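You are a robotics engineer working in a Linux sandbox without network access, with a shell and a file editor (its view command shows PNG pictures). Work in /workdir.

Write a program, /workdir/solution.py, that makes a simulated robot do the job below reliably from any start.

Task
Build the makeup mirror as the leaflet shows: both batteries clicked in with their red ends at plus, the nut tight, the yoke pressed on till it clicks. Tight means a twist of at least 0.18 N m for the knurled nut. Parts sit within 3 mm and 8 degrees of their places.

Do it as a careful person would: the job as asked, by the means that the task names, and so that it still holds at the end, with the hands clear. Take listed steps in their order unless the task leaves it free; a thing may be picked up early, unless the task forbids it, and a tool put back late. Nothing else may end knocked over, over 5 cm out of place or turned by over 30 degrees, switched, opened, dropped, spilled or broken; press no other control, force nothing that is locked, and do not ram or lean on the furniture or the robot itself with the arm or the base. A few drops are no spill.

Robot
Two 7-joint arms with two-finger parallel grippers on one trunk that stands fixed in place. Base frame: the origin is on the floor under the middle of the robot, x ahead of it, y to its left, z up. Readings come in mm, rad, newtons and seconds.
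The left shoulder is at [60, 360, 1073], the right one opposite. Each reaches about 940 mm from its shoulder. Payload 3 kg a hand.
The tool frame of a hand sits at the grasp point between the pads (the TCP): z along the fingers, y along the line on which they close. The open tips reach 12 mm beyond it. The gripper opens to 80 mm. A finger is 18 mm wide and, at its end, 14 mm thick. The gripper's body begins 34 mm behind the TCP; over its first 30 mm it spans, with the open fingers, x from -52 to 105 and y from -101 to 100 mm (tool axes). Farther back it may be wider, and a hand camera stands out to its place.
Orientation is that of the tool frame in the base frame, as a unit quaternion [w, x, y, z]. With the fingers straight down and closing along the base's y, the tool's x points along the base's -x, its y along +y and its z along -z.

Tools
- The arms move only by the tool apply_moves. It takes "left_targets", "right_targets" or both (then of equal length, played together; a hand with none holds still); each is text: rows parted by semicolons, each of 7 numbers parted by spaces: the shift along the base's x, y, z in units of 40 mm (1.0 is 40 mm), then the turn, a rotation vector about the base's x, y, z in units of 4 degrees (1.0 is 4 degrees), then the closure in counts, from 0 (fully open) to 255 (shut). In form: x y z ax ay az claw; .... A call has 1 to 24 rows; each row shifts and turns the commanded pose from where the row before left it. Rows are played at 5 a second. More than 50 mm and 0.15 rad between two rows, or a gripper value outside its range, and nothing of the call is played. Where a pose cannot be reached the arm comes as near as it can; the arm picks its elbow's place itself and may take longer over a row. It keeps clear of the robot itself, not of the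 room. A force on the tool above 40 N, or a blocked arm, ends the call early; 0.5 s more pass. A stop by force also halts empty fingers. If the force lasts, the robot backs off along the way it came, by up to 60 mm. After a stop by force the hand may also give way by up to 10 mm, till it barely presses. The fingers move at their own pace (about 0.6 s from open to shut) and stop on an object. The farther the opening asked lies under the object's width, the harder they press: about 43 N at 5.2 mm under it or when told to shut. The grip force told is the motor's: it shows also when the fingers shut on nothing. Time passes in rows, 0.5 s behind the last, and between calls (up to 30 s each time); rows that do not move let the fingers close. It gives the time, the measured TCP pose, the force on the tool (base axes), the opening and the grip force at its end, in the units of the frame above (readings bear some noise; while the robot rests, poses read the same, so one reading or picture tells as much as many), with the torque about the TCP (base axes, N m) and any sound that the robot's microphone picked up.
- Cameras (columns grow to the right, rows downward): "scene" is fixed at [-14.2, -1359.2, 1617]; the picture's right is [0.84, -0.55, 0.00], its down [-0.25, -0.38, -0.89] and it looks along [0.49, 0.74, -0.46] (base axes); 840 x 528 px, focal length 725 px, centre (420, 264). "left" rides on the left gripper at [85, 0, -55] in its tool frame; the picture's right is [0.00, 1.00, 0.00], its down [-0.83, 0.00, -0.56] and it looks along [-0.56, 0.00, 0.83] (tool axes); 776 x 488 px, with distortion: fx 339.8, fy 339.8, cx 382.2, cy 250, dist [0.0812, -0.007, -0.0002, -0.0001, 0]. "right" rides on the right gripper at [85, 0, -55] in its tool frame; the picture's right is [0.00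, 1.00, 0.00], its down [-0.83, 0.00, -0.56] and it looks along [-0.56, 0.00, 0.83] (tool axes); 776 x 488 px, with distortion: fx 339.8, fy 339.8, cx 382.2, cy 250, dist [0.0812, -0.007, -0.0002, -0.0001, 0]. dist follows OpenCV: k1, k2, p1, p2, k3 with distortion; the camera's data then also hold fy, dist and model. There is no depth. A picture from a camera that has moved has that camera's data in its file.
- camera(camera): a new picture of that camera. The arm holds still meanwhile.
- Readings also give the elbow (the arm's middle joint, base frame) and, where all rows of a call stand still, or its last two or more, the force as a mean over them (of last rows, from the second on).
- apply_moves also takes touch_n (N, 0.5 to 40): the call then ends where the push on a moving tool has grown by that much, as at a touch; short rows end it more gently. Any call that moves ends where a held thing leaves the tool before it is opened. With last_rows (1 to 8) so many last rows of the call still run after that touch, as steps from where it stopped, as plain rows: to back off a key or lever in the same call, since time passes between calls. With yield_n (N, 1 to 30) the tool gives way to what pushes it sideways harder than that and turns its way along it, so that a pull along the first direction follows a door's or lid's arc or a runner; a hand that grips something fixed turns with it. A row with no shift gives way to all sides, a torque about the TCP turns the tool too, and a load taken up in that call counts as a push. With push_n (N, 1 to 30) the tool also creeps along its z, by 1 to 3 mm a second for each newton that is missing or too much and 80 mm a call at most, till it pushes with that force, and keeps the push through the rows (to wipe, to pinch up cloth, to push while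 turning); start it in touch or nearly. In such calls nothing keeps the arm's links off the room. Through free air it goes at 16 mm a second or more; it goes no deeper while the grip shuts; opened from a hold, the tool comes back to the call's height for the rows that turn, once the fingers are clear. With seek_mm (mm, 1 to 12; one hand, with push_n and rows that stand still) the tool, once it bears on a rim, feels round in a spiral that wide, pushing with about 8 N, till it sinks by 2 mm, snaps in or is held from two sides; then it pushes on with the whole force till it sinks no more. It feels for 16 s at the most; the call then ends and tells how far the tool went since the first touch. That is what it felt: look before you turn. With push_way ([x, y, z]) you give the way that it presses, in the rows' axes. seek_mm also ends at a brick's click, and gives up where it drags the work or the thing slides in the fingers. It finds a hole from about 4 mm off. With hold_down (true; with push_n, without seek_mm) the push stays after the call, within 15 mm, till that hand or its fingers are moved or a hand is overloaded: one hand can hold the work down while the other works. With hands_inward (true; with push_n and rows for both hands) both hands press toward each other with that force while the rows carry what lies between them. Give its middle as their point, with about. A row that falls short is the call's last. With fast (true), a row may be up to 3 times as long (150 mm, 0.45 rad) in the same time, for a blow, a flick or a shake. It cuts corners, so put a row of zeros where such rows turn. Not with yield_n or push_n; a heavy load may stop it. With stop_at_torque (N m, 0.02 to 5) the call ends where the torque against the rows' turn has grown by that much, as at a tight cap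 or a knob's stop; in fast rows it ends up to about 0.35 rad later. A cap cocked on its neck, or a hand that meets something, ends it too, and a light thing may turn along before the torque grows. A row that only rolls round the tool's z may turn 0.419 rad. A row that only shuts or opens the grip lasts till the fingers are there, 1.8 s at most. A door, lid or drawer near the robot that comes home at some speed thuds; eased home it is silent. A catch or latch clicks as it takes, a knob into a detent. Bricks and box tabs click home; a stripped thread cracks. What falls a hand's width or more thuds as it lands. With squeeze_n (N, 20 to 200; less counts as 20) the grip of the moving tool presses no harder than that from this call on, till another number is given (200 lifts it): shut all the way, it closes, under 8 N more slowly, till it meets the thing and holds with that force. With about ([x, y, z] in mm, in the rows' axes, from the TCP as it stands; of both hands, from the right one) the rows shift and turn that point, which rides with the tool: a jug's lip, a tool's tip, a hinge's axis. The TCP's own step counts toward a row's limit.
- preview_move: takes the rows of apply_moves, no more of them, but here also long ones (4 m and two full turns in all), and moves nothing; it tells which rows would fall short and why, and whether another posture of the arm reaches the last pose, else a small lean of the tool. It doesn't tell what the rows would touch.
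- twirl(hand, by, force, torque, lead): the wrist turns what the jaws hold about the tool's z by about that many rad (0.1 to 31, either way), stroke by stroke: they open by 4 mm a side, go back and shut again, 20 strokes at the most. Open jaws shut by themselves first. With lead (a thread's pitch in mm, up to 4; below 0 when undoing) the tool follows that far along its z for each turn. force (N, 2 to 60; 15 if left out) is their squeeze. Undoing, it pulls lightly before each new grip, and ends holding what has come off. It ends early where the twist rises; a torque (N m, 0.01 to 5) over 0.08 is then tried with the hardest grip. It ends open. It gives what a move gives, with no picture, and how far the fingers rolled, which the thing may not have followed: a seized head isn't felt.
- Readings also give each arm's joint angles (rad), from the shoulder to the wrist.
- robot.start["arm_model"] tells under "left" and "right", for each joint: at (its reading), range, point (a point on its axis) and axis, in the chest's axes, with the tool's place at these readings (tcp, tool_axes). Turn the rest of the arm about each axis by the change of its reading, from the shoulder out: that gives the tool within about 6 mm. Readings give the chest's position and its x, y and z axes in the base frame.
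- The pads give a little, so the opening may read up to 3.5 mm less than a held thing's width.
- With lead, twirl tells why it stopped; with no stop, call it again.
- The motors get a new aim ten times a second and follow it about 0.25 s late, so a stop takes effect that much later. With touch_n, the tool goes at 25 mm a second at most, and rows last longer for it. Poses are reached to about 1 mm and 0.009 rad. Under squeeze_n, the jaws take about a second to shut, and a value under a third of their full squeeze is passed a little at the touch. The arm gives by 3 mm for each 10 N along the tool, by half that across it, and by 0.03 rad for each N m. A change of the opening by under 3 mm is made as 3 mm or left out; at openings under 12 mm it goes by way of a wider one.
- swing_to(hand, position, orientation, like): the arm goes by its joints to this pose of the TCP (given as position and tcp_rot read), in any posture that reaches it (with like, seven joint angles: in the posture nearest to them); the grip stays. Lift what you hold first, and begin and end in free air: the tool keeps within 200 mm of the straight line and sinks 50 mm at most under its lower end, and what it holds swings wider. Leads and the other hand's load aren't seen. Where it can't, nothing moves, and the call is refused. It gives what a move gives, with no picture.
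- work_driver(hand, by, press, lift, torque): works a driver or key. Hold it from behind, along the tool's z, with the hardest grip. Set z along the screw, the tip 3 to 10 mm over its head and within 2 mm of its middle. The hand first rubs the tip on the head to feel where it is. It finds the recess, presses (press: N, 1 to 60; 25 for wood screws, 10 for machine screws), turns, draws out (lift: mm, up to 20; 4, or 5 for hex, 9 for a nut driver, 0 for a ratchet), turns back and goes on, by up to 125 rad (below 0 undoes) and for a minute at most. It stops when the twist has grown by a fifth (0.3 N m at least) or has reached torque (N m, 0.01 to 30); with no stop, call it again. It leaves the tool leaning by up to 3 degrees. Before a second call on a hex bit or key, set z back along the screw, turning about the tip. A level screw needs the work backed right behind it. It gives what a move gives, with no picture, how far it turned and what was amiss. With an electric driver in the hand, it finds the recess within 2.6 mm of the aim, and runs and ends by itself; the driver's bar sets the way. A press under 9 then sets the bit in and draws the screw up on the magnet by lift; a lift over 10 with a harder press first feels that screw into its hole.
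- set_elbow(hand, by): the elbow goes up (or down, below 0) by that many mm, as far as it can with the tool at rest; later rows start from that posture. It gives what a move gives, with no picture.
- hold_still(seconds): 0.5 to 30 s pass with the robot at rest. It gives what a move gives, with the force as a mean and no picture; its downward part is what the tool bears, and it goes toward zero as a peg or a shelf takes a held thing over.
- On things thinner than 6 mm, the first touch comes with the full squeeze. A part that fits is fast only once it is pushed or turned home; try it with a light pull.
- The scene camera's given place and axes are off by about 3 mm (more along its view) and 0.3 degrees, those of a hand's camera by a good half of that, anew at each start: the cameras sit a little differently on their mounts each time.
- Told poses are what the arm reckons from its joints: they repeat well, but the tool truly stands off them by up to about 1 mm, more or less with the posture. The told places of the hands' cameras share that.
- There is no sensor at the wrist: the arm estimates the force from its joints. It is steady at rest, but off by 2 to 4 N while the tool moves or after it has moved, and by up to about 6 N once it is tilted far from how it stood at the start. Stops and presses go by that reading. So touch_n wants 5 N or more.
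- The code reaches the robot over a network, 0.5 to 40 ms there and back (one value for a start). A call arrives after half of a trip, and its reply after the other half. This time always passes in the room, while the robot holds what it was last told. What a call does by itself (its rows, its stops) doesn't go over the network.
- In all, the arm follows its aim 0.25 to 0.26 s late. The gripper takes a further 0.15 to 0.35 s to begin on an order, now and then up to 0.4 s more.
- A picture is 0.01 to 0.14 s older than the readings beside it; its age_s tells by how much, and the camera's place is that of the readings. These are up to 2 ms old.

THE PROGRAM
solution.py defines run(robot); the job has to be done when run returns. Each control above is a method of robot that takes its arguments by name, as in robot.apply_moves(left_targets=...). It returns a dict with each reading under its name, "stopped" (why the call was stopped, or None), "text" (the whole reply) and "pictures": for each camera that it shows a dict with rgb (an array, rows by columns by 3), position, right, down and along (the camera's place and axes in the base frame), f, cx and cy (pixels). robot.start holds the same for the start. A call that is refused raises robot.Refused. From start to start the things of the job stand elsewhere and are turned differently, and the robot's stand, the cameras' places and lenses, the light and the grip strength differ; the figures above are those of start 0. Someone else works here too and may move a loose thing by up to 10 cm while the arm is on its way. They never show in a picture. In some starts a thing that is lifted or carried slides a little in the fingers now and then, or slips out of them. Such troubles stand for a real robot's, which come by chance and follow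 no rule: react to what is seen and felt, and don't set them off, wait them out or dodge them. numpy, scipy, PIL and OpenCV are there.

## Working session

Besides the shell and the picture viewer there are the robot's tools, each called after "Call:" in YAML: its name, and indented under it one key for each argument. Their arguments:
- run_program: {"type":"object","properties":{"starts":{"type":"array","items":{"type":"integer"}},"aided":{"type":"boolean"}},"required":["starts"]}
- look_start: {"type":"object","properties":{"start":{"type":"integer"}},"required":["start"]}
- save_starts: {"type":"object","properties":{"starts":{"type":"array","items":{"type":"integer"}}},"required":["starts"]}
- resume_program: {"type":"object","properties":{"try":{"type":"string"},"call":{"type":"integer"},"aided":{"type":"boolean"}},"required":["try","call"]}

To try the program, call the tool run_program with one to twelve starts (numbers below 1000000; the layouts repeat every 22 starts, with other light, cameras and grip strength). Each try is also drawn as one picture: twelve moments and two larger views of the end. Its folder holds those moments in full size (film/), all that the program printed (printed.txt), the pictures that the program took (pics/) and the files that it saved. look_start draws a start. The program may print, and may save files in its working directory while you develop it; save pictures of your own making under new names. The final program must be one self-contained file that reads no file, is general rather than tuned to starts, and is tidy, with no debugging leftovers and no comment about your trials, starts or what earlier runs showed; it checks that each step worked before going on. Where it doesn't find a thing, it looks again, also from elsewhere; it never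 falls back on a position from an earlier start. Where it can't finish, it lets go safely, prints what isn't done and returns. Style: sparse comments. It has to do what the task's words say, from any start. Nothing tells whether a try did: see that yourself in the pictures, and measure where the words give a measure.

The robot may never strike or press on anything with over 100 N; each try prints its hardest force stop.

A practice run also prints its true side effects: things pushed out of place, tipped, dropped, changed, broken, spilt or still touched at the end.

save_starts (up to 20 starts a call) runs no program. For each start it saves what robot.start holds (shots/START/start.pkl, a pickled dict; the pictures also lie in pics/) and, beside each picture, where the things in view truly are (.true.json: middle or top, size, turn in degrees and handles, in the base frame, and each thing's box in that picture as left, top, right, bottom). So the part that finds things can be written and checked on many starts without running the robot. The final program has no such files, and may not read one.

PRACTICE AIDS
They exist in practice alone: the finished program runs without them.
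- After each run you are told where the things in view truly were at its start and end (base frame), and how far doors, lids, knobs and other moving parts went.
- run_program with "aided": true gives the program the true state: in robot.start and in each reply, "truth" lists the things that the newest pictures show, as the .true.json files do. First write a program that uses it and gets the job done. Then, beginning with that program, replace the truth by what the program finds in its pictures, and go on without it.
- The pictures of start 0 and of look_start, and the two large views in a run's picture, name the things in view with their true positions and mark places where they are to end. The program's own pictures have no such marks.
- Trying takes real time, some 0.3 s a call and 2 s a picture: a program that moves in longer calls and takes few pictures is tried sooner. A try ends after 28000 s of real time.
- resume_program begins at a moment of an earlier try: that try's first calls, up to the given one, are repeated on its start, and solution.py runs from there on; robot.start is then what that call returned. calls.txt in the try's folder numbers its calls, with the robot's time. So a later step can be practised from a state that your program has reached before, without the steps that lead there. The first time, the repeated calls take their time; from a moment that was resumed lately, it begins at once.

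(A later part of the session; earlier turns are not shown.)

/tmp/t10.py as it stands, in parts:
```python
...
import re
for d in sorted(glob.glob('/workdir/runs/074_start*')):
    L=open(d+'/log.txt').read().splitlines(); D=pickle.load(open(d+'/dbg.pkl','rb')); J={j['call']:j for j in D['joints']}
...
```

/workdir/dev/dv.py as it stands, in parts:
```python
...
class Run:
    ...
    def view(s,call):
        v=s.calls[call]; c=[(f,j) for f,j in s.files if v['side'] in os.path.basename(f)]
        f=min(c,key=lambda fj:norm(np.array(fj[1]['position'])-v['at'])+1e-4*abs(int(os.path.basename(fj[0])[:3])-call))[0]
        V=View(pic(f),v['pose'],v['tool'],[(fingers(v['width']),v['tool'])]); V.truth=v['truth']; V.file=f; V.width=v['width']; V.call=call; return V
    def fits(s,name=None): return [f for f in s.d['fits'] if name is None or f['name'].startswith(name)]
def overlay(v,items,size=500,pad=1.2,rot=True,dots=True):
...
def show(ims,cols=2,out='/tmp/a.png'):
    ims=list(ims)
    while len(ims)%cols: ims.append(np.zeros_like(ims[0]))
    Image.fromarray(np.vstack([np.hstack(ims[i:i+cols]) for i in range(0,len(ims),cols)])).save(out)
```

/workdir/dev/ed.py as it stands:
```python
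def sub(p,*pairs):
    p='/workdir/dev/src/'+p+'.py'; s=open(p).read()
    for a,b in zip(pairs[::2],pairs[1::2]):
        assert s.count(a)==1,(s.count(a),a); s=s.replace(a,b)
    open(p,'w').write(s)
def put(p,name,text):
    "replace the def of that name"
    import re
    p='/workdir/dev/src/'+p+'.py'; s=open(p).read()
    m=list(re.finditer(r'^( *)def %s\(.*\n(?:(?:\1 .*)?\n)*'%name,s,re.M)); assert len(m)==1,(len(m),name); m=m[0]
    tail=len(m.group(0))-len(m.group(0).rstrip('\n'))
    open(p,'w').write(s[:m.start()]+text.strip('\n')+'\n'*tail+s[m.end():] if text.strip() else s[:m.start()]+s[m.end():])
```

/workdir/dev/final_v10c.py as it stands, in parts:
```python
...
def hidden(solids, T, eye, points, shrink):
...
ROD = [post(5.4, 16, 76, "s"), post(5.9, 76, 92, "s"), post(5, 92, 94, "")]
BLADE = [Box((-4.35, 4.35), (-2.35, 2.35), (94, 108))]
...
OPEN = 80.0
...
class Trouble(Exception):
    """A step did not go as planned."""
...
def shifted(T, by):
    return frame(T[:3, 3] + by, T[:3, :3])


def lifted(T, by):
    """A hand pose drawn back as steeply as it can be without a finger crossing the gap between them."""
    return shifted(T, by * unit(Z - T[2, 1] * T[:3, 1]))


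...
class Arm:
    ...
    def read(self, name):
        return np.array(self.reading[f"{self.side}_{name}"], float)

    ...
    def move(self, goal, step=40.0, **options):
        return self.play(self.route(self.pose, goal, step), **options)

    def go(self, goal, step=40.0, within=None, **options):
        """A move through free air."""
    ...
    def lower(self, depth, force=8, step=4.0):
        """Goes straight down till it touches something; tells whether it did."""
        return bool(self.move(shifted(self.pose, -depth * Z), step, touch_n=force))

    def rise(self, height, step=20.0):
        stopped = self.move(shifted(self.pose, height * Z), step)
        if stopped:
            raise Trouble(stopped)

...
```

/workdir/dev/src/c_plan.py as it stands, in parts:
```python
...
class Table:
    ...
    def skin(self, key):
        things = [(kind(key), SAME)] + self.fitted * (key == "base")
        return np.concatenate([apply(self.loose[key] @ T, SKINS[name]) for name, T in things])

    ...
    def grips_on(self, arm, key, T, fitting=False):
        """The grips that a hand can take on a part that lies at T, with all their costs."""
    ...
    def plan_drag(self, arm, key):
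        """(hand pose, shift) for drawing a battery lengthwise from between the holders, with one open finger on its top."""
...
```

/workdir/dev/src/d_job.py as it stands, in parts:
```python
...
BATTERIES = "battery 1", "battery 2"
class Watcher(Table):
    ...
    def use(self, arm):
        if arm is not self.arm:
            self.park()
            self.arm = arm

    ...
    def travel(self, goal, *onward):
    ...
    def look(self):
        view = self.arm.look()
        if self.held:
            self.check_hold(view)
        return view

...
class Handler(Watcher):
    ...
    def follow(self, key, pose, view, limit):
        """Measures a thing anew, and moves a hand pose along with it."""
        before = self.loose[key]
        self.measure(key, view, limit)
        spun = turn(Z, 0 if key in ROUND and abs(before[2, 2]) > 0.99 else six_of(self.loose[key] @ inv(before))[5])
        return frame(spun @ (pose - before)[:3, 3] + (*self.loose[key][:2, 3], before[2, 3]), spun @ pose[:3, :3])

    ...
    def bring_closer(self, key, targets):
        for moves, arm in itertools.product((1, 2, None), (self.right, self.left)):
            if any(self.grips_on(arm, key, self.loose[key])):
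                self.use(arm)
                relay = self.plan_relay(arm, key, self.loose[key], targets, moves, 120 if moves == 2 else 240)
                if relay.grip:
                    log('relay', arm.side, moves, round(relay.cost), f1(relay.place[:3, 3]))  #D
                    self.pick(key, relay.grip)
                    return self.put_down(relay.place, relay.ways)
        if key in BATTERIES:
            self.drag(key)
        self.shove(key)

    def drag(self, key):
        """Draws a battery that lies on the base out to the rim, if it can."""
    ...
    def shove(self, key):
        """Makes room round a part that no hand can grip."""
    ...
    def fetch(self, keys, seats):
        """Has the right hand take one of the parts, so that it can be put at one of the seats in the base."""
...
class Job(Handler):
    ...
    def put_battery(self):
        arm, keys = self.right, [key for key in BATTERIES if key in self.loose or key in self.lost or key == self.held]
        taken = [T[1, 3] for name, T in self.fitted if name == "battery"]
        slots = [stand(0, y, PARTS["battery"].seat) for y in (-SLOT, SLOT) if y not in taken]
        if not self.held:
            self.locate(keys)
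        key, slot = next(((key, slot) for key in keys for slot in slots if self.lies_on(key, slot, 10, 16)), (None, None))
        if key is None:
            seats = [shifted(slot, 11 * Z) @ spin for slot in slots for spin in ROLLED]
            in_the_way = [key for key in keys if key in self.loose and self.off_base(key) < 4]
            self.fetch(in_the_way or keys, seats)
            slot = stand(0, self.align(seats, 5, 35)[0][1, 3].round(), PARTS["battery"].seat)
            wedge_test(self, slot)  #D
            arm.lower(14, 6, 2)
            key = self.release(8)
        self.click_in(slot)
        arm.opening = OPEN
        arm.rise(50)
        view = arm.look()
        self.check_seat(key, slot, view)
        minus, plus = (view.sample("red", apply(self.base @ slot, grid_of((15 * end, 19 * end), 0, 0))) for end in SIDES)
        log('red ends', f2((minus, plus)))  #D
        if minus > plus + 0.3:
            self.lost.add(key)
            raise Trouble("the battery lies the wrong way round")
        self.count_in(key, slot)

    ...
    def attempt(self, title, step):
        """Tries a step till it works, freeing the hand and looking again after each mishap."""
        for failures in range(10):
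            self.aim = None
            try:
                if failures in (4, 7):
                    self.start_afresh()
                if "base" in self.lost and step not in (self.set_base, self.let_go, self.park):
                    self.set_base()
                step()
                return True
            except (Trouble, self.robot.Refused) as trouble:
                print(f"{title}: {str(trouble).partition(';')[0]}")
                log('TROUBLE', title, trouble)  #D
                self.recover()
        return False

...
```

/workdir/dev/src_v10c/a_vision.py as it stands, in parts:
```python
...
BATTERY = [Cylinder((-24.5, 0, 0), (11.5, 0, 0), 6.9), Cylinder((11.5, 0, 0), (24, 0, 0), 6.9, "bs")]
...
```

Call:
run_program:
  starts: [175,176,177,178,179,180,181,182]
  aided: true

```text
start 175: the program ran to its end; ended at 457 s after 359 calls; force stops 1, the hardest at 45 N; side effects: none; picture: runs/075_start175/film.png
truly, at the start (base frame, mm): mirror base middle [733.0, -159.0, 794.0], turned 57.0 degrees; battery cover middle [718.0, 243.0, 759.0], turned 43.0 degrees; column middle [535.0, 231.0, 752.0], turned 47.0 degrees; mirror head middle [750.0, -467.0, 813.0], turned -80.0 degrees; battery middle [671.0, 82.0, 755.0], turned -105.0 degrees; battery middle [714.0, 70.0, 755.0], turned 75.0 degrees; knurled nut middle [546.0, 159.0, 746.0], turned -25.0 degrees; yoke middle [618.0, -383.0, 797.0], turned -73.0 degrees; yoke rest middle [618.0, -383.0, 752.0], turned -73.0 degrees; mirror rest middle [750.0, -467.0, 779.0], turned -80.0 degrees; battery rest middle [693.0, 76.0, 746.0], turned -105.0 degrees
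truly, at the end (base frame, mm): mirror base middle [738.0, -158.0, 794.0], turned 58.0 degrees; battery cover middle [718.0, 243.0, 759.0], turned 43.0 degrees; column middle [535.0, 231.0, 752.0], turned 47.0 degrees; mirror head middle [750.0, -467.0, 813.0], turned -80.0 degrees; battery middle [760.0, -173.0, 767.0], turned 58.0 degrees; battery middle [715.0, -144.0, 767.0], turned 57.0 degrees; knurled nut middle [546.0, 159.0, 746.0], turned -25.0 degrees; yoke middle [618.0, -383.0, 797.0], turned -73.0 degrees; yoke rest middle [618.0, -383.0, 752.0], turned -73.0 degrees; mirror rest middle [750.0, -467.0, 779.0], turned -80.0 degrees
the first battery: wedged on purpose
the first battery: the battery had to be drawn out from between the holders
the first battery: the battery had to be drawn out from between the holders
the first battery: stopped in row 4 (right hand): the force on the tool passed its limit at 45 N (the readings are from after the stop)
the second battery: wedged on purpose
the second battery: the battery had to be drawn out from between the holders
The mirror is built.

start 176: the program ran to its end; ended at 389 s after 291 calls; force stops 0; side effects: none; picture: runs/075_start176/film.png
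truly, at the start (base frame, mm): mirror base middle [769.0, -129.0, 794.0], turned 3.0 degrees; battery cover middle [863.0, 87.0, 759.0], turned 119.0 degrees; column middle [647.0, -167.0, 752.0], turned -60.0 degrees; mirror head middle [913.0, -521.0, 813.0], turned -76.0 degrees; battery middle [648.0, 5.0, 755.0], turned -93.0 degrees; battery middle [692.0, 3.0, 755.0], turned 87.0 degrees; knurled nut middle [702.0, 102.0, 746.0], turned 33.0 degrees; yoke middle [637.0, -433.0, 797.0], turned -58.0 degrees; battery rest middle [670.0, 4.0, 746.0], turned -93.0 degrees; yoke rest middle [637.0, -433.0, 752.0], turned -58.0 degrees
truly, at the end (base frame, mm): mirror base middle [768.0, -131.0, 794.0], turned 3.0 degrees; battery cover middle [863.0, 87.0, 759.0], turned 119.0 degrees; column middle [647.0, -167.0, 752.0], turned -60.0 degrees; mirror head middle [913.0, -521.0, 813.0], turned -76.0 degrees; battery middle [648.0, 5.0, 755.0], turned -93.0 degrees; battery middle [752.0, -126.0, 763.0], turned 58.0 degrees; knurled nut middle [702.0, 102.0, 746.0], turned 33.0 degrees; yoke middle [637.0, -433.0, 797.0], turned -58.0 degrees; yoke rest middle [637.0, -433.0, 752.0], turned -58.0 degrees
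the first battery: wedged on purpose
the first battery: the battery had to be drawn out from between the holders
the first battery: stopped in row 6 (right hand): the force on the tool changed by as much as was asked
the first battery: stopped in row 6 (right hand): the force on the tool changed by as much as was asked
the first battery: stopped in row 6 (right hand): the force on the tool changed by as much as was asked
the first battery: stopped in row 6 (right hand): the force on the tool changed by as much as was asked
the first battery: stopped in row 6 (right hand): the force on the tool changed by as much as was asked
the first battery: stopped in row 6 (right hand): the force on the tool changed by as much as was asked
the first battery: stopped in row 6 (right hand): the force on the tool changed by as much as was asked
the first battery: stopped in row 6 (right hand): the force on the tool changed by as much as was asked
Not done: the first battery, the second battery

start 177: the program ran to its end; ended at 405 s after 299 calls; force stops 2, the hardest at 40 N; side effects: none; picture: runs/075_start177/film.png
truly, at the start (base frame, mm): mirror base middle [669.0, -235.0, 794.0], turned -49.0 degrees; battery cover middle [739.0, -45.0, 759.0], turned 89.0 degrees; column middle [512.0, -134.0, 752.0], turned 14.0 degrees; mirror head middle [798.0, -518.0, 813.0], turned -57.0 degrees; battery middle [575.0, -55.0, 755.0], turned -98.0 degrees; battery middle [619.0, -61.0, 755.0], turned 82.0 degrees; knurled nut middle [547.0, 40.0, 746.0], turned -175.0 degrees; yoke middle [644.0, -562.0, 797.0], turned -73.0 degrees; mirror rest middle [798.0, -518.0, 779.0], turned -57.0 degrees; yoke rest middle [644.0, -562.0, 752.0], turned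 -73.0 degrees; battery rest middle [597.0, -58.0, 746.0], turned -98.0 degrees
truly, at the end (base frame, mm): mirror base middle [664.0, -230.0, 794.0], turned -66.0 degrees; battery cover middle [739.0, -45.0, 759.0], turned 89.0 degrees; column middle [512.0, -134.0, 752.0], turned 14.0 degrees; mirror head middle [798.0, -518.0, 813.0], turned -57.0 degrees; battery middle [689.0, -219.0, 767.0], turned -66.0 degrees; battery middle [640.0, -241.0, 767.0], turned -66.0 degrees; knurled nut middle [547.0, 40.0, 746.0], turned -175.0 degrees; yoke middle [644.0, -562.0, 797.0], turned -73.0 degrees; yoke rest middle [644.0, -562.0, 752.0], turned -73.0 degrees
the first battery: wedged on purpose
the first battery: the battery had to be drawn out from between the holders
the first battery: the battery had to be drawn out from between the holders
the second battery: wedged on purpose
the second battery: the battery had to be drawn out from between the holders
The mirror is built.

start 178: the program ran to its end; ended at 503 s after 369 calls; force stops 0; side effects: none; picture: runs/075_start178/film.png
truly, at the start (base frame, mm): mirror base middle [740.0, -76.0, 794.0], turned -114.0 degrees; battery cover middle [643.0, 217.0, 759.0], turned 168.0 degrees; column middle [597.0, -88.0, 752.0], turned -48.0 degrees; mirror head middle [770.0, -533.0, 813.0], turned -81.0 degrees; battery middle [485.0, 14.0, 755.0], turned -94.0 degrees; battery middle [529.0, 10.0, 755.0], turned 86.0 degrees; knurled nut middle [756.0, 86.0, 746.0], turned 45.0 degrees; yoke middle [582.0, -342.0, 797.0], turned -100.0 degrees; yoke rest middle [582.0, -342.0, 752.0], turned -100.0 degrees; battery rest middle [507.0, 12.0, 746.0], turned -94.0 degrees
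truly, at the end (base frame, mm): mirror base middle [744.0, -73.0, 794.0], turned -118.0 degrees; battery cover middle [643.0, 217.0, 759.0], turned 168.0 degrees; column middle [597.0, -88.0, 752.0], turned -48.0 degrees; mirror head middle [770.0, -533.0, 813.0], turned -81.0 degrees; battery middle [767.0, -85.0, 767.0], turned -119.0 degrees; battery middle [720.0, -60.0, 767.0], turned -118.0 degrees; knurled nut middle [756.0, 86.0, 746.0], turned 45.0 degrees; yoke middle [582.0, -342.0, 797.0], turned -100.0 degrees; yoke rest middle [582.0, -342.0, 752.0], turned -100.0 degrees
the first battery: wedged on purpose
the first battery: the battery had to be drawn out from between the holders
the first battery: stopped in row 3 (right hand): the force on the tool changed by as much as was asked
the first battery: stopped in row 3 (right hand): the force on the tool changed by as much as was asked
the first battery: the battery had to be drawn out from between the holders
the first battery: the battery had to be drawn out from between the holders
the first battery: the battery had to be drawn out from between the holders
the second battery: wedged on purpose
the second battery: the battery had to be drawn out from between the holders
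The mirror is built.

start 179: the program ran to its end; ended at 431 s after 319 calls; force stops 0; side effects: none; picture: runs/075_start179/film.png
truly, at the start (base frame, mm): mirror base middle [674.0, -212.0, 794.0], turned -101.0 degrees; battery cover middle [723.0, 16.0, 759.0], turned -101.0 degrees; column middle [566.0, -121.0, 752.0], turned 26.0 degrees; mirror head middle [774.0, -492.0, 813.0], turned -81.0 degrees; battery middle [552.0, -18.0, 755.0], turned -90.0 degrees; battery middle [596.0, -18.0, 755.0], turned 90.0 degrees; knurled nut middle [590.0, 173.0, 746.0], turned -120.0 degrees; yoke middle [596.0, -417.0, 797.0], turned -103.0 degrees; yoke rest middle [596.0, -417.0, 752.0], turned -103.0 degrees; mirror rest middle [774.0, -492.0, 779.0], turned -81.0 degrees; battery rest middle [574.0, -18.0, 746.0], turned -90.0 degrees; mirror leaflet middle [985.0, 144.0, 873.0], turned -95.0 degrees
truly, at the end (base frame, mm): mirror base middle [668.0, -205.0, 794.0], turned -98.0 degrees; battery cover middle [723.0, 16.0, 759.0], turned -101.0 degrees; column middle [566.0, -121.0, 752.0], turned 26.0 degrees; mirror head middle [774.0, -492.0, 813.0], turned -81.0 degrees; battery middle [695.0, -209.0, 767.0], turned -99.0 degrees; battery middle [641.0, -202.0, 767.0], turned -99.0 degrees; knurled nut middle [590.0, 173.0, 746.0], turned -120.0 degrees; yoke middle [596.0, -417.0, 797.0], turned -103.0 degrees; yoke rest middle [596.0, -417.0, 752.0], turned -103.0 degrees
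the first battery: wedged on purpose
the first battery: the battery had to be drawn out from between the holders
the second battery: wedged on purpose
the second battery: the battery had to be drawn out from between the holders
the second battery: the battery had to be drawn out from between the holders
The mirror is built.

start 180: the program ran to its end; ended at 519 s after 385 calls; force stops 1, the hardest at 40 N; side effects: none; picture: runs/075_start180/film.png
truly, at the start (base frame, mm): mirror base middle [767.0, -266.0, 794.0], turned -167.0 degrees; battery cover middle [770.0, 29.0, 759.0], turned -105.0 degrees; column middle [610.0, -154.0, 752.0], turned -73.0 degrees; mirror head middle [787.0, -490.0, 813.0], turned -59.0 degrees; battery middle [578.0, 15.0, 755.0], turned -103.0 degrees; battery middle [621.0, 5.0, 755.0], turned 77.0 degrees; knurled nut middle [738.0, 306.0, 746.0], turned -164.0 degrees; yoke middle [613.0, -415.0, 797.0], turned -116.0 degrees; battery rest middle [600.0, 10.0, 746.0], turned -103.0 degrees; yoke rest middle [613.0, -415.0, 752.0], turned -116.0 degrees; mirror leaflet middle [987.0, 81.0, 873.0], turned -92.0 degrees
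truly, at the end (base frame, mm): mirror base middle [788.0, -271.0, 794.0], turned -166.0 degrees; battery cover middle [770.0, 29.0, 759.0], turned -105.0 degrees; column middle [610.0, -154.0, 752.0], turned -73.0 degrees; mirror head middle [787.0, -490.0, 813.0], turned -59.0 degrees; battery middle [795.0, -297.0, 767.0], turned -166.0 degrees; battery middle [782.0, -245.0, 767.0], turned -165.0 degrees; knurled nut middle [738.0, 306.0, 746.0], turned -164.0 degrees; yoke middle [613.0, -415.0, 797.0], turned -116.0 degrees; yoke rest middle [613.0, -415.0, 752.0], turned -116.0 degrees
the first battery: wedged on purpose
the first battery: the battery could not be gripped where it was
the first battery: the battery had to be drawn out from between the holders
the second battery: wedged on purpose
the second battery: the battery had to be drawn out from between the holders
the second battery: the battery had to be drawn out from between the holders
the second battery: stopped in row 6 (right hand): the force on the tool changed by as much as was asked
the second battery: the battery had to be drawn out from between the holders
the second battery: the battery had to be drawn out from between the holders
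The mirror is built.

start 181: the program ran to its end; ended at 363 s after 362 calls; force stops 0; side effects: none; picture: runs/075_start181/film.png
truly, at the start (base frame, mm): mirror base middle [666.0, -227.0, 794.0], turned -177.0 degrees; battery cover middle [837.0, -140.0, 759.0], turned -176.0 degrees; column middle [763.0, -1.0, 752.0], turned 67.0 degrees; mirror head middle [953.0, -515.0, 813.0], turned -89.0 degrees; battery middle [596.0, -61.0, 755.0], turned -86.0 degrees; battery middle [640.0, -57.0, 755.0], turned 94.0 degrees; knurled nut middle [753.0, 88.0, 746.0], turned -50.0 degrees; yoke middle [733.0, -456.0, 797.0], turned -106.0 degrees; yoke rest middle [733.0, -456.0, 752.0], turned -106.0 degrees
truly, at the end (base frame, mm): mirror base middle [666.0, -227.0, 794.0], turned -177.0 degrees; battery cover middle [837.0, -140.0, 759.0], turned -176.0 degrees; column middle [763.0, -1.0, 752.0], turned 67.0 degrees; mirror head middle [953.0, -515.0, 813.0], turned -89.0 degrees; battery middle [669.0, -195.0, 763.0], turned -90.0 degrees; battery middle [640.0, -61.0, 755.0], turned 96.0 degrees; knurled nut middle [753.0, 88.0, 746.0], turned -50.0 degrees; yoke middle [733.0, -456.0, 797.0], turned -106.0 degrees; yoke rest middle [733.0, -456.0, 752.0], turned -106.0 degrees
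the first battery: stopped in row 6 (right hand): the held thing left the tool
the first battery: wedged on purpose
the first battery: the battery had to be drawn out from between the holders
the first battery: the battery had to be drawn out from between the holders
the first battery: the battery is not where it was
the first battery: the battery is not where it was
the first battery: the battery is not where it was
the first battery: the battery is not where it was
the first battery: the battery is not where it was
the first battery: the battery is not where it was
Not done: the first battery, the second battery

start 182: the program ran to its end; ended at 576 s after 469 calls; force stops 2, the hardest at 40 N; side effects: none; picture: runs/075_start182/film.png
truly, at the start (base frame, mm): mirror base middle [791.0, -170.0, 794.0], turned 149.0 degrees; battery cover middle [853.0, 37.0, 759.0], turned 128.0 degrees; column middle [664.0, 167.0, 752.0], turned -121.0 degrees; mirror head middle [960.0, -403.0, 813.0], turned -62.0 degrees; battery middle [620.0, 74.0, 755.0], turned -82.0 degrees; battery middle [664.0, 81.0, 755.0], turned 98.0 degrees; knurled nut middle [654.0, 258.0, 746.0], turned -157.0 degrees; yoke middle [625.0, -434.0, 797.0], turned -86.0 degrees; battery rest middle [642.0, 78.0, 746.0], turned -82.0 degrees; yoke rest middle [625.0, -434.0, 752.0], turned -86.0 degrees
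truly, at the end (base frame, mm): mirror base middle [794.0, -176.0, 794.0], turned 171.0 degrees; battery cover middle [853.0, 37.0, 759.0], turned 128.0 degrees; column middle [664.0, 167.0, 752.0], turned -121.0 degrees; mirror head middle [960.0, -403.0, 813.0], turned -62.0 degrees; battery middle [790.0, -203.0, 767.0], turned 170.0 degrees; battery middle [798.0, -149.0, 767.0], turned 172.0 degrees; knurled nut middle [654.0, 258.0, 746.0], turned -157.0 degrees; yoke middle [625.0, -434.0, 797.0], turned -86.0 degrees; yoke rest middle [625.0, -434.0, 752.0], turned -86.0 degrees
the first battery: wedged on purpose
the first battery: the battery had to be drawn out from between the holders
the second battery: wedged on purpose
the second battery: stopped in row 4 (right hand): the force on the tool passed its limit at 40 N (the readings are from after the stop)
the second battery: a pose was out of reach
the second battery: the battery had to be drawn out from between the holders
the second battery: the battery had to be drawn out from between the holders
the second battery: the battery had to be drawn out from between the holders
the second battery: the battery slid in the fingers
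the second battery: the battery had to be drawn out from between the holders
the second battery: stopped in row 4 (right hand): the held thing left the tool
The mirror is built.
```

```bash
cd /workdir; sed -i 's/074_start/075_start/' /tmp/t10.py; OMP_NUM_THREADS=1 timeout 550 python3 /tmp/t10.py | cut -c1-140; for s in 176 181; do echo == $s; grep -E "TROUBLE|note batt|measure.*batt|plan right|drags|relay" runs/075_start$s/log.txt | cut -c1-130 | grep -v "plan right.*w 49.5 yaw.*tilt 0 yaw.*tilt 5" | awk '!/plan right/ || ++n%6==1' | sed -n 5,32p; done
```

```text
175 72 lean -30 along   4 outward -0.4 z 30.2 hand 36 battery 28 dz -0  
175 100 lean  25 along -16 outward -1.4 z 30.5 hand 27 battery 13 dz -1  
175 268 lean  50 along  50 outward  0.2 z 30.2 hand 15 battery 66 dz -1  
176 74 lean  50 along  54 outward  1.9 z 18.7 hand 9 battery 5 dz -3  
177 95 lean  50 along -16 outward  0.6 z 30.4 hand 18 battery 3 dz -1  ['stopped in row 10 (right hand): the force on the tool passed its li
177 122 lean  50 along -16 outward -0.1 z 30.3 hand 30 battery 1 dz -1  ['stopped in row 14 (right hand): the force on the tool passed its l
177 240 lean  40 along  -1 outward  0.1 z 31.2 hand 47 battery 8 dz -9  
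178 70 lean  50 along  13 outward  0.7 z 30.1 hand 14 battery 1 dz -4  
178 143 lean  35 along  14 outward  0.4 z 30.2 hand 16 battery 5 dz -1  
178 170 lean  50 along  -2 outward  1.0 z 30.1 hand 48 battery 0 dz -8  
178 196 lean  45 along   0 outward  0.7 z 30.0 hand 46 battery 18 dz -3  
178 313 lean -30 along  13 outward -0.2 z 30.4 hand 17 battery 11 dz -1  
179 69 lean  50 along  54 outward  2.0 z 29.7 hand 2 battery 37 dz 0  
179 225 lean  50 along  14 outward -0.0 z 29.9 hand 16 battery 15 dz -0  
179 252 lean  40 along -14 outward -0.1 z 30.0 hand 63 battery 7 dz -14  ['heard: snap']
180 110 lean  50 along  52 outward -0.5 z 27.2 hand 10 battery 19 dz -6  
180 220 lean  35 along   9 outward -0.7 z 30.1 hand 28 battery 1 dz -3  
180 248 lean  35 along  -1 outward -0.5 z 30.0 hand 48 battery 5 dz -8  
180 301 lean  35 along  11 outward  0.8 z 29.9 hand 27 battery 18 dz 0  
180 327 lean  30 along   0 outward  0.9 z 30.2 hand 16 battery 9 dz -0  ['heard: snap', 'stopped in row 9 (right hand): the force on the too
181 105 lean  50 along -109 outward -11.1 z 21.2 hand 1 battery 0 dz -2  
181 133 lean  45 along  53 outward  1.5 z 27.8 hand 6 battery 21 dz -5  
182 99 lean  45 along   3 outward  0.3 z 30.1 hand 21 battery 7 dz -1  ['stopped in row 11 (right hand): the force on the tool passed its li
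182 256 lean  50 along  -0 outward  1.0 z 30.5 hand 43 battery 8 dz -8  
182 284 lean  50 along  -0 outward  1.5 z 30.3 hand 42 battery 8 dz -9  
182 310 lean  50 along  -0 outward  1.2 z 30.4 hand 48 battery 13 dz -8  
182 374 lean  50 along  -1 outward -0.5 z 30.2 hand 43 battery 32 dz -1  
== 176
[46] TROUBLE the first battery wedged on purpose
[63] note battery 2 (753.9 -121.9 762.3) 56.1 err (-1.1 0.1 -0.7) yaw 0.1
[63] drags [(42, '(-43.6 -64.7)', 0), (45, '(-38.0 -56.4)', 0)]
[70] measure 0.65 battery 2 (754.8 -121.4 762.6) 56.9 err (-0.2 0.6 -0.4) yaw 0.9
[76] TROUBLE the first battery the battery had to be drawn out from between the holders
[91] note battery 2 (750.9 -125.9 762.8) 58.5 err (-1.1 0.1 -0.2) yaw 0.5
[93] plan right battery 2 22.7 w 49.5 yaw 149 tilt 10 yaw 93 tilt 5
[97] measure 0.60 battery 2 (751.6 -125.9 762.8) 59.5 err (-0.4 0.1 -0.2) yaw 1.5
[99] measure 0.58 battery 2 (751.2 -125.8 762.3) 58.3 err (-0.8 0.2 -0.7) yaw 0.3
[101] TROUBLE the first battery stopped in row 6 (right hand): the force on the tool changed by as much as was asked; the commande
[117] note battery 2 (751.2 -125.7 762.1) 58.5 err (-0.8 0.3 -0.9) yaw 0.5
[123] measure 0.56 battery 2 (751.4 -125.8 762.4) 59.4 err (-0.6 0.2 -0.6) yaw 1.4
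[125] measure 0.56 battery 2 (751.6 -126.0 762.3) 58.6 err (-0.4 0.0 -0.7) yaw 0.6
[127] TROUBLE the first battery stopped in row 6 (right hand): the force on the tool changed by as much as was asked; the commande
[144] note battery 2 (751.4 -125.6 761.8) 58.5 err (-0.6 0.4 -1.2) yaw 0.5
[150] measure 0.62 battery 2 (751.4 -125.9 762.2) 59.6 err (-0.6 0.1 -0.8) yaw 1.6
[152] measure 0.57 battery 2 (751.4 -125.7 762.2) 58.0 err (-0.6 0.3 -0.8) yaw 0.0
[154] TROUBLE the first battery stopped in row 6 (right hand): the force on the tool changed by as much as was asked; the commande
[170] note battery 2 (751.0 -125.9 762.5) 58.4 err (-1.0 0.1 -0.5) yaw 0.4
[176] measure 0.59 battery 2 (751.5 -126.2 762.5) 59.4 err (-0.5 -0.2 -0.5) yaw 1.4
[178] measure 0.54 battery 2 (751.7 -126.2 762.4) 59.3 err (-0.3 -0.2 -0.6) yaw 1.3
[180] TROUBLE the first battery stopped in row 6 (right hand): the force on the tool changed by as much as was asked; the commande
[196] note battery 2 (751.3 -125.7 762.3) 58.3 err (-0.7 0.3 -0.7) yaw 0.3
[202] measure 0.60 battery 2 (751.6 -126.0 762.5) 59.4 err (-0.4 -0.0 -0.5) yaw 1.4
[204] measure 0.55 battery 2 (751.7 -125.8 762.4) 58.6 err (-0.3 0.2 -0.6) yaw 0.6
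[206] TROUBLE the first battery stopped in row 6 (right hand): the force on the tool changed by as much as was asked; the commande
[223] note battery 2 (751.1 -125.6 762.4) 58.2 err (-0.9 0.4 -0.6) yaw 0.2
[229] measure 0.57 battery 2 (751.2 -125.9 762.6) 59.2 err (-0.8 0.1 -0.4) yaw 1.2
== 181
[30] TROUBLE the first battery stopped in row 6 (right hand): the held thing left the tool; the commanded pose is now the measured
[46] note battery 1 (597.4 -66.7 755.2) -85.5 err (-0.6 0.3 0.2) yaw 0.5
[54] measure 0.76 battery 1 (598.4 -66.0 755.1) -86.0 err (0.4 1.0 0.1) yaw -0.0
[56] measure 0.78 battery 1 (598.0 -66.0 754.7) -85.5 err (0.0 1.0 -0.3) yaw 0.5
[78] TROUBLE the first battery wedged on purpose
[95] note battery 1 (653.1 -224.1 767.6) -99.5 err (0.1 0.9 -1.4) yaw 0.5
[95] drags [(8, '(11.3 67.1)', 0), (13, '(9.6 57.2)', 0)]
[101] measure 0.64 battery 1 (652.4 -225.1 767.9) -99.5 err (-0.6 -0.1 -1.1) yaw 0.5
[107] TROUBLE the first battery the battery had to be drawn out from between the holders
[123] note battery 1 (654.4 -213.5 762.2) -99.6 err (-0.6 0.5 -0.8) yaw 0.4
[123] drags [(4, '(12.4 73.3)', 0), (6, '(12.4 73.3)', 0)]
[129] measure 0.58 battery 1 (654.4 -214.4 762.0) -99.4 err (-0.6 -0.4 -1.0) yaw 0.6
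[135] TROUBLE the first battery the battery had to be drawn out from between the holders
[152] note battery 1 (669.0 -194.4 761.1) -90.5 err (0.0 0.6 -1.9) yaw -0.5
[154] plan right battery 1 15.9 w 13.6 yaw 89 tilt 0 yaw 180 tilt 0
[168] relay right 1 21 (711.1 -116.1 746.9)
[172] measure 0.33 battery 1 (683.1 -187.5 760.9) -89.1 err (14.1 7.5 -2.1) yaw 0.9
[172] TROUBLE the first battery the battery is not where it was
[187] note battery 1 (668.6 -195.3 762.5) -90.4 err (-0.4 -0.3 -0.5) yaw -0.4
[197] plan right battery 1 18.2 w 13.6 yaw 90 tilt 15 yaw -90 tilt 15
[203] relay right 1 24 (710.0 -116.6 746.9)
[207] measure 0.54 battery 1 (669.4 -195.7 762.9) -89.6 err (0.4 -0.7 -0.1) yaw 0.4
[209] measure 0.30 battery 1 (669.7 -197.2 762.9) -89.6 err (0.7 -2.2 -0.1) yaw 0.4
[209] TROUBLE the first battery the battery is not where it was
[225] note battery 1 (669.3 -194.7 761.7) -90.1 err (0.3 0.3 -1.3) yaw -0.1
[241] relay right 1 30 (708.9 -116.1 746.9)
[245] measure 0.33 battery 1 (682.9 -187.6 761.6) -88.8 err (13.9 7.4 -1.4) yaw 1.2
[245] TROUBLE the first battery the battery is not where it was
```

```bash
cd /workdir; cat > /tmp/t11.py <<'E'
import sys; sys.path.insert(0,'/workdir/dev')
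from dv import *
r=Run('075_start181'); ims=[]
for f in r.fits('battery'):
    if f['call'] in (172,209,245):
        v=r.view(f['call']); ims.append(overlay(v,[(BATTERY,f['T0'])],400,3)); print(f['call'],f['share'])
show(ims,3)
E
OMP_NUM_THREADS=1 timeout 550 python3 /tmp/t11.py; sed -n '/^class View/,/^def detect(/p' dev/src/a_vision.py
```

```text
172 0.325398797640652
209 0.29706678923246027
245 0.3320713001802662
class View:
    """A hand camera's picture. pose is the camera's, tool the hand's; cover lists what blocks the view."""

    def __init__(self, picture, pose, tool, cover=(), wood=None):
        self.picture, self.pose, self.tool, self.cover, self.wood = picture, pose, tool, list(cover), wood
        self.eye = pose[:3, 3]
        r, g, b = cv2.split(cv2.GaussianBlur(picture["rgb"].astype(np.float32), (0, 0), 0.7))
        self.tones = cv2.merge([(r + g + b) / 3, r - g, g - b])

    def colours(self):
        return colour_maps(self.picture["rgb"], wood_colour(self) if self.wood is None else self.wood)

    def moved(self, by):
        return View(self.picture, frame(by) @ self.pose, frame(by) @ self.tool,
                    [(solids, frame(by) @ T) for solids, T in self.cover])

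    def project(self, points):
        picture = self.picture
        local = apply(inv(self.pose), points)
        x, y = np.moveaxis(np.clip(local[..., :2] / np.maximum(local[..., 2:], 1), -2, 2), -1, 0)
        k1, k2, p1, p2, k3 = picture["dist"]
        r = x * x + y * y
        gain = 1 + r * (k1 + r * (k2 + r * k3))
        return np.stack([picture["f"] * (x * gain + 2 * p1 * x * y + p2 * (r + 2 * x * x)) + picture["cx"],
                         picture["fy"] * (y * gain + 2 * p2 * x * y + p1 * (r + 2 * y * y)) + picture["cy"]], -1)

    def sees(self, points, margin=4):
        pixels = self.project(points)
        seen = ((pixels > margin) & (pixels < np.array(self.tones.shape[1::-1]) - margin)).all(1)
        for solids, T in self.cover:
            seen &= ~hidden(solids, T, self.eye, points, -1)
        return seen

    def shade(self, colour, pixels):
        """How much the pixels look like a material, or with "no " before its name, unlike it."""
        likeness = cv2.remap(self.colours[colour.split()[-1]], pixels, None, cv2.INTER_LINEAR) / np.float32(255)
        return 1 - likeness if colour.startswith("no ") else likeness

    def sample(self, colour, points):
        """The mean shade of those of the points that are in sight."""
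        seen = self.sees(points)
        if not seen.any():
            return 0.0
        return float(self.shade(colour, np.float32(self.project(points[seen]))[None]).mean())

    def lookup(self, grid):
        """Pixels for a grid of points, and weights that favour near, unblocked sight."""
        coarse = grid[::3, ::3].reshape(-1, 3)
        weight = self.sees(coarse) * (400 / norm(coarse - self.eye, axis=1)) ** 3
        weight = weight.reshape(grid[::3, ::3].shape[:2]).repeat(3, 0).repeat(3, 1)[:grid.shape[0], :grid.shape[1]]
        return np.float32(self.project(grid)), np.float32(weight)

    def profiles(self, pixels, normals, offsets):
        """Edge strength across each pixel, at the given offsets along its normal."""
        along = normals[:, ::-1] * (1, -1)
        ends = np.r_[offsets[0] - 1, offsets[0] - 0.5, offsets, offsets[-1] + 0.5, offsets[-1] + 1]
        spots = pixels[:, None] + ends[:, None] * normals[:, None]
        rows = [cv2.remap(self.tones, np.float32(spots + k * along[:, None]), None, cv2.INTER_CUBIC,
                          borderMode=cv2.BORDER_REPLICATE) for k in (-1.3, 0, 1.3)]
        mean = sum(rows) / 3
        across = norm(mean[:, 3:-1] - mean[:, 1:-3], axis=2)
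        askew = norm(rows[2] - rows[0], axis=2)[:, 2:-2] / 2.6
        return across, np.maximum(across - askew, 0)


def edge_terms(solids, T, pivot, view, reach):
    """Edge strengths across a model's visible outline, and how a nudge of the pivot moves that outline."""
    eye = apply(inv(T), view.eye)
    points, tangents = outline(solids, eye, norm(eye) / 90)
    points, tangents = apply(T, points), tangents @ T[:3, :3].T
    pixels = view.project(points)
    ahead = view.project(points + 0.1 * tangents) - pixels
    keep = view.sees(points) & (norm(ahead, axis=1) * norm(points - view.eye, axis=1) > 6)
    if not keep.any():
        return None
    points, pixels, normals = points[keep], pixels[keep], unit(ahead[keep])[:, ::-1] * (1, -1)
    moves = [view.project(apply(pivot @ nudge(step) @ inv(pivot), points)) - pixels for step in 0.1 * np.eye(6)]
    slopes = np.stack([(move * normals).sum(1) * 10 for move in moves], 1)
    trust = np.minimum(1, norm(points - view.eye, axis=1) / 100) ** 3
    return (slopes, trust, *view.profiles(pixels, normals, np.arange(-reach, reach + 0.1, 0.5)))


def nearest_edges(across, clean, reach):
    offsets = np.arange(-reach, reach + 0.1, 0.5)[1:-1]
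    before, middle, after = across[:, :-2], across[:, 1:-1], across[:, 2:]
    peaks = (middle >= before) & (middle > after)
    strength = clean[:, 1:-1] ** 2 / (clean[:, 1:-1] ** 2 + 4.0 ** 2) * peaks
    pick = np.arange(len(across)), (strength * np.exp(-(offsets / reach) ** 2)).argmax(1)
    bend = np.minimum(before[pick] - 2 * middle[pick] + after[pick], -1e-6)
    return offsets[pick[1]] + np.clip(0.25 * (before[pick] - after[pick]) / bend, -0.5, 0.5), strength[pick]


def best_nudge(slopes, clean, reach, spread):
    """A seeded random search for the nudge that puts most of the outline on edges."""
    rows, dice = np.arange(len(slopes)), np.random.default_rng(0)
    size = np.minimum(spread, 0.4 * reach / np.maximum(np.sqrt((slopes ** 2).mean(0)), 1e-3))
    leaders = np.zeros((1, 6))
    for scale in (1, 0.4, 0.2, 0.1):
        merit = clean / (clean + 8)
        merit = cv2.GaussianBlur(merit, (0, 0), 1 + 0.2 * reach * scale, sigmaY=0.1)
        merit[:, [0, -1]] = 0
        trials = np.resize(leaders, (1200, 6))
        trials[len(leaders):] += scale * size * dice.normal(size=(1200 - len(leaders), 6))
        columns = np.clip(np.rint(2 * (trials @ slopes.T + reach)), 0, merit.shape[1] - 1).astype(int)
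        scores = merit[rows, columns].mean(1) - 0.002 * ((trials / spread) ** 2).sum(1)
        leaders = trials[np.argsort(-scores)[:12]]
    return leaders[0]


def fit(solids, T, views, spread, pivot=None, search=8):
    """Lays a model's edges on those in the pictures. spread is the doubt (mm, degrees) in the pivot's axes.

    Gives the pose and the share of the visible outline that lies on edges."""
    pivot = T if pivot is None else pivot
    spread = np.maximum(spread, 1e-3)
    grip, total, share = inv(pivot) @ T, np.zeros(6), 0.0
    for stage, reach in enumerate((search, 3, 2.5, 2, 2)):
        moved = pivot @ nudge(total)
        terms = [edge_terms(solids, moved @ grip, moved, view, reach) for view in views]
        terms = [term for term in terms if term is not None]
        if sum(len(term[0]) for term in terms) < 12:
            return T, 0.0
        slopes, trust, across, clean = map(np.concatenate, zip(*terms))
        if stage == 0:
            total = best_nudge(slopes, clean, reach, spread) if search > 3 else total
            continue
        gaps, strength = nearest_edges(across, clean, reach)
        step = np.zeros(6)
        for soft in (0.7 * reach, 0.4 * reach, 0.3 * reach):
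            weights = trust * strength / (1 + ((gaps - slopes @ step) / soft) ** 2) ** 2
            step = np.linalg.solve(slopes.T * weights @ slopes + np.diag(spread ** -2.0),
                                   slopes.T @ (weights * gaps) - total / spread ** 2)
        total = total + step
        share = np.mean(strength * np.exp(-(gaps - slopes @ step) ** 2 / 2))
    return pivot @ nudge(total) @ grip, share


def best(fits):
    return max(fits, key=lambda option: option[1])


PADS = [Stroke((x0, side * y0, z0), (x1, side * y1, z1)) for side in SIDES for x0, y0, z0, x1, y1, z1 in (
    (9, 49.3, 9, 9, 49.35, -5), (9, 41, 10.4, 9, 48, 10.4), (9, 47.9, -5, -9, 48.3, -4.6),
    (-9, 48, -4.4, -9, 40.5, -4.2), (-9, 40.2, -4, -9, 40.15, 1.5), (9, 54.25, 9, 9, 54.25, -5))]


def yoke_arc(degrees):
    a = math.radians(degrees)
    return np.array([67.7 * math.sin(a), 0, -66 * math.cos(a)]) * (1 - 0.022 * math.sin(2 * a) ** 2) + 79.5 * Z


def across(radius, half, shown="abs", solid=True):
    return Cylinder((0, -half, 0), (0, half, 0), radius, shown, solid)


SLOT = 27.0
ROD = [post(5.4, 16, 76, "s"), post(5.9, 76, 92, "s"), post(5, 92, 94, "")]
BLADE = [Box((-4.35, 4.35), (-2.35, 2.35), (94, 108))]
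HOLDERS = [solid for y in (-SLOT, SLOT) for s in SIDES for solid in (
    Box((26 * s, 29.5 * s), (y - 9, y + 9), (16, 30.7), "y"),
    Box((17 * s, 23 * s), (y + 7.5, y + 10.4), (16, 27.2), "x"),
    Box((17 * s, 23 * s), (y - 7.5, y - 10.4), (16, 27.2), "x"),
    Stroke((34, y + 0.8 * s, 16), (43.5, y + 0.8 * s, 16)),
    Stroke((38.7 + 0.8 * s, y - 4.8, 16), (38.7 + 0.8 * s, y + 4.8, 16)))]
BASE = [post(64.8, 0, 15.7, "b"), circle(57.7, 16)] + HOLDERS + ROD + BLADE
BATTERY = [Cylinder((-24.5, 0, 0), (11.5, 0, 0), 6.9), Cylinder((11.5, 0, 0), (24, 0, 0), 6.9, "bs")]
COVER = [post(64.8, 0, 24, "ab"), post(13.7, 24, 38.8, "bs"), circle(6.2, 38.8), circle(61, 0)]
COLUMN = [post(10.92, 0.6, 24.3)] + [
    circle(r, 12.45 + s * h) for s in SIDES for r, h in ((6.11, 11.65), (7.23, 12.5), (10.45, 12.5))]
NUT = [post(15.55, 0, 11.9, "ab"), circle(6.2, 11.9), circle(7.5, 0)]
YOKE = [post(10.45, 0.3, 20.7)] + [solid for s in SIDES for solid in (
    Box((60.2 * s, 76 * s), (-8.45, 8.45), (72.5, 91.3), "xz"), Stroke((76 * s, -8, 91.3), (76 * s, 8, 91.3)),
    *[Cylinder(yoke_arc(s * a), yoke_arc(s * (a + 10)), 4.06, "s") for a in range(5, 80, 10)])]
HEAD = [across(57.8, 5), across(53.75, 8.2, "ab"), across(43.6, 8.2, "ab", solid=False)] + [
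    Box((56 * s, 71.6 * s), (-3.8, 3.8), (-7.3, 7.3)) for s in SIDES]


def ramp(values, low, high):
    return np.clip((values - low) / (high - low), 0, 1)


def wood_colour(view):
    x, y = np.mgrid[520:900:8, -620:340:8]
    points = np.c_[x.ravel(), y.ravel(), np.full(x.size, TABLE)]
    u, v = view.project(points[view.sees(points)]).astype(int).T
    colours = view.picture["rgb"][v, u].astype(float)
    warmth = (colours[:, 0] + 4) / (colours[:, 2] + 4)
    return np.median(colours[warmth > 0.8 * np.percentile(warmth, 90)], 0)


def colour_maps(rgb, wood):
    """How much each pixel looks like each material, judged against the table's wood."""
    smooth = cv2.GaussianBlur(rgb.astype(np.float32), (0, 0), 0.8)
    r, g, b = cv2.split(np.log((smooth + 4) / np.float32(wood + 4)))
    hue, warmth = r - 2 * g + b, (r - b) / 2
    plain = ramp(warmth, -0.14, -0.22) * ramp(hue, 0.2, 0.1)
    maps = dict(copper=ramp(hue, 0.05, 0.12) * ramp(hue, 0.6, 0.4) * ramp(warmth, -0.25, -0.15),
                brass=ramp(hue, -0.08, -0.16), blue=ramp(g - b, -0.45, -0.65) * ramp(r - g, 0, -0.25),
                red=ramp(hue, 0.3, 0.6) * ramp(r - g, -0.1, 0.15), white=plain * ramp(g, 0.4, 0.6),
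                dark=ramp(g, -0.2, -0.6), wood=ramp(abs(hue), 0.1, 0.05) * ramp(warmth, -0.16, -0.08))
    return {name: np.uint8(255 * values) for name, values in maps.items()}


def detect(probes, stance, yaws, views, area, cell, count=3):
```

View /tmp/a.png

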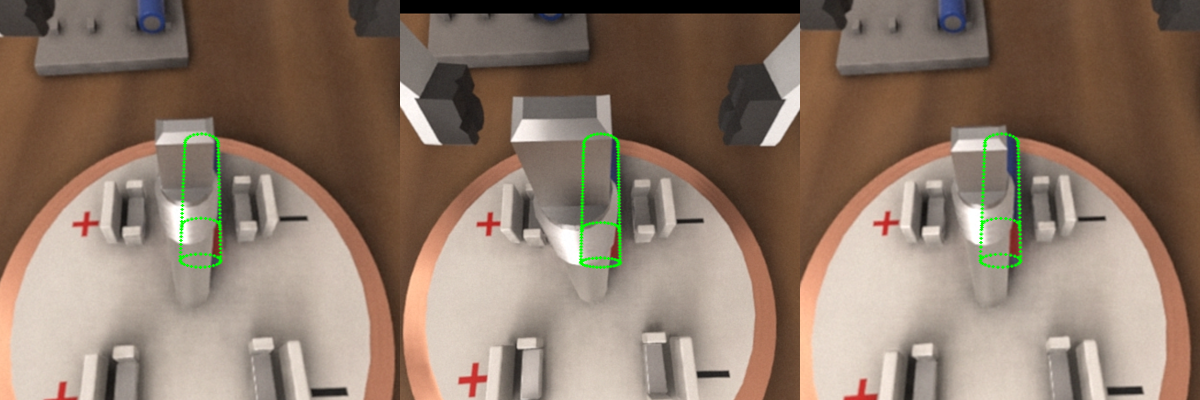

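```bash
cd /workdir; cat > /tmp/e.py <<'E'
exec(open('/workdir/dev/ed.py').read())
sub('d_job','''        if key in BATTERIES:
            self.drag(key)
        self.shove(key)
''','''        self.shove(key)
''','''        """Measures a thing anew, and moves a hand pose along with it."""
        before = self.loose[key]
''','''        """Measures a thing anew, unless the rod hides it, and moves a hand pose along with it."""
        if key != "base" and hidden(ROD + BLADE, self.base, view.eye, self.skin(key), -1).mean() > 0.5:
            return pose
        before = self.loose[key]
''','''            self.fetch(in_the_way or keys, seats)
''','''            if in_the_way and not self.held:
                self.draw_out(in_the_way[0])
            self.fetch(in_the_way or keys, seats)
''','for failures in range(10):','for failures in range(13):','failures in (4, 7)','failures in (4, 7, 10)')
put('d_job','drag','''
    def draw_out(self, key):
        """Draws a battery that is hard to grip among the holders toward the base's rim."""
        self.use(self.right)
        arm = self.right
        plan = all(grip.cost > 25 for grip in self.grips_on(arm, key, self.loose[key])) and self.plan_drag(arm, key)
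        if plan:
            pose, shift = plan
            self.aim, arm.opening = pose, OPEN
            self.travel(lifted(pose, 70), pose)
            pose = self.follow(key, pose, arm.look(), 15)
            self.lost.add(key)
            arm.go(lifted(pose, 12), step=20, within=1, touch_n=10)
            arm.lower(18, 6, 2)
            arm.move(shifted(arm.pose, shift), 3, push_n=8, push_way=[0, 0, -1])
            arm.rise(60, 10)
            arm.look()  #D
            raise Trouble("the battery had to be drawn from among the holders")
''')
sub('x1','SEED=3','SEED=4')
E
python3 /tmp/e.py; dev/mk x1
```

```text
2186 lines
```

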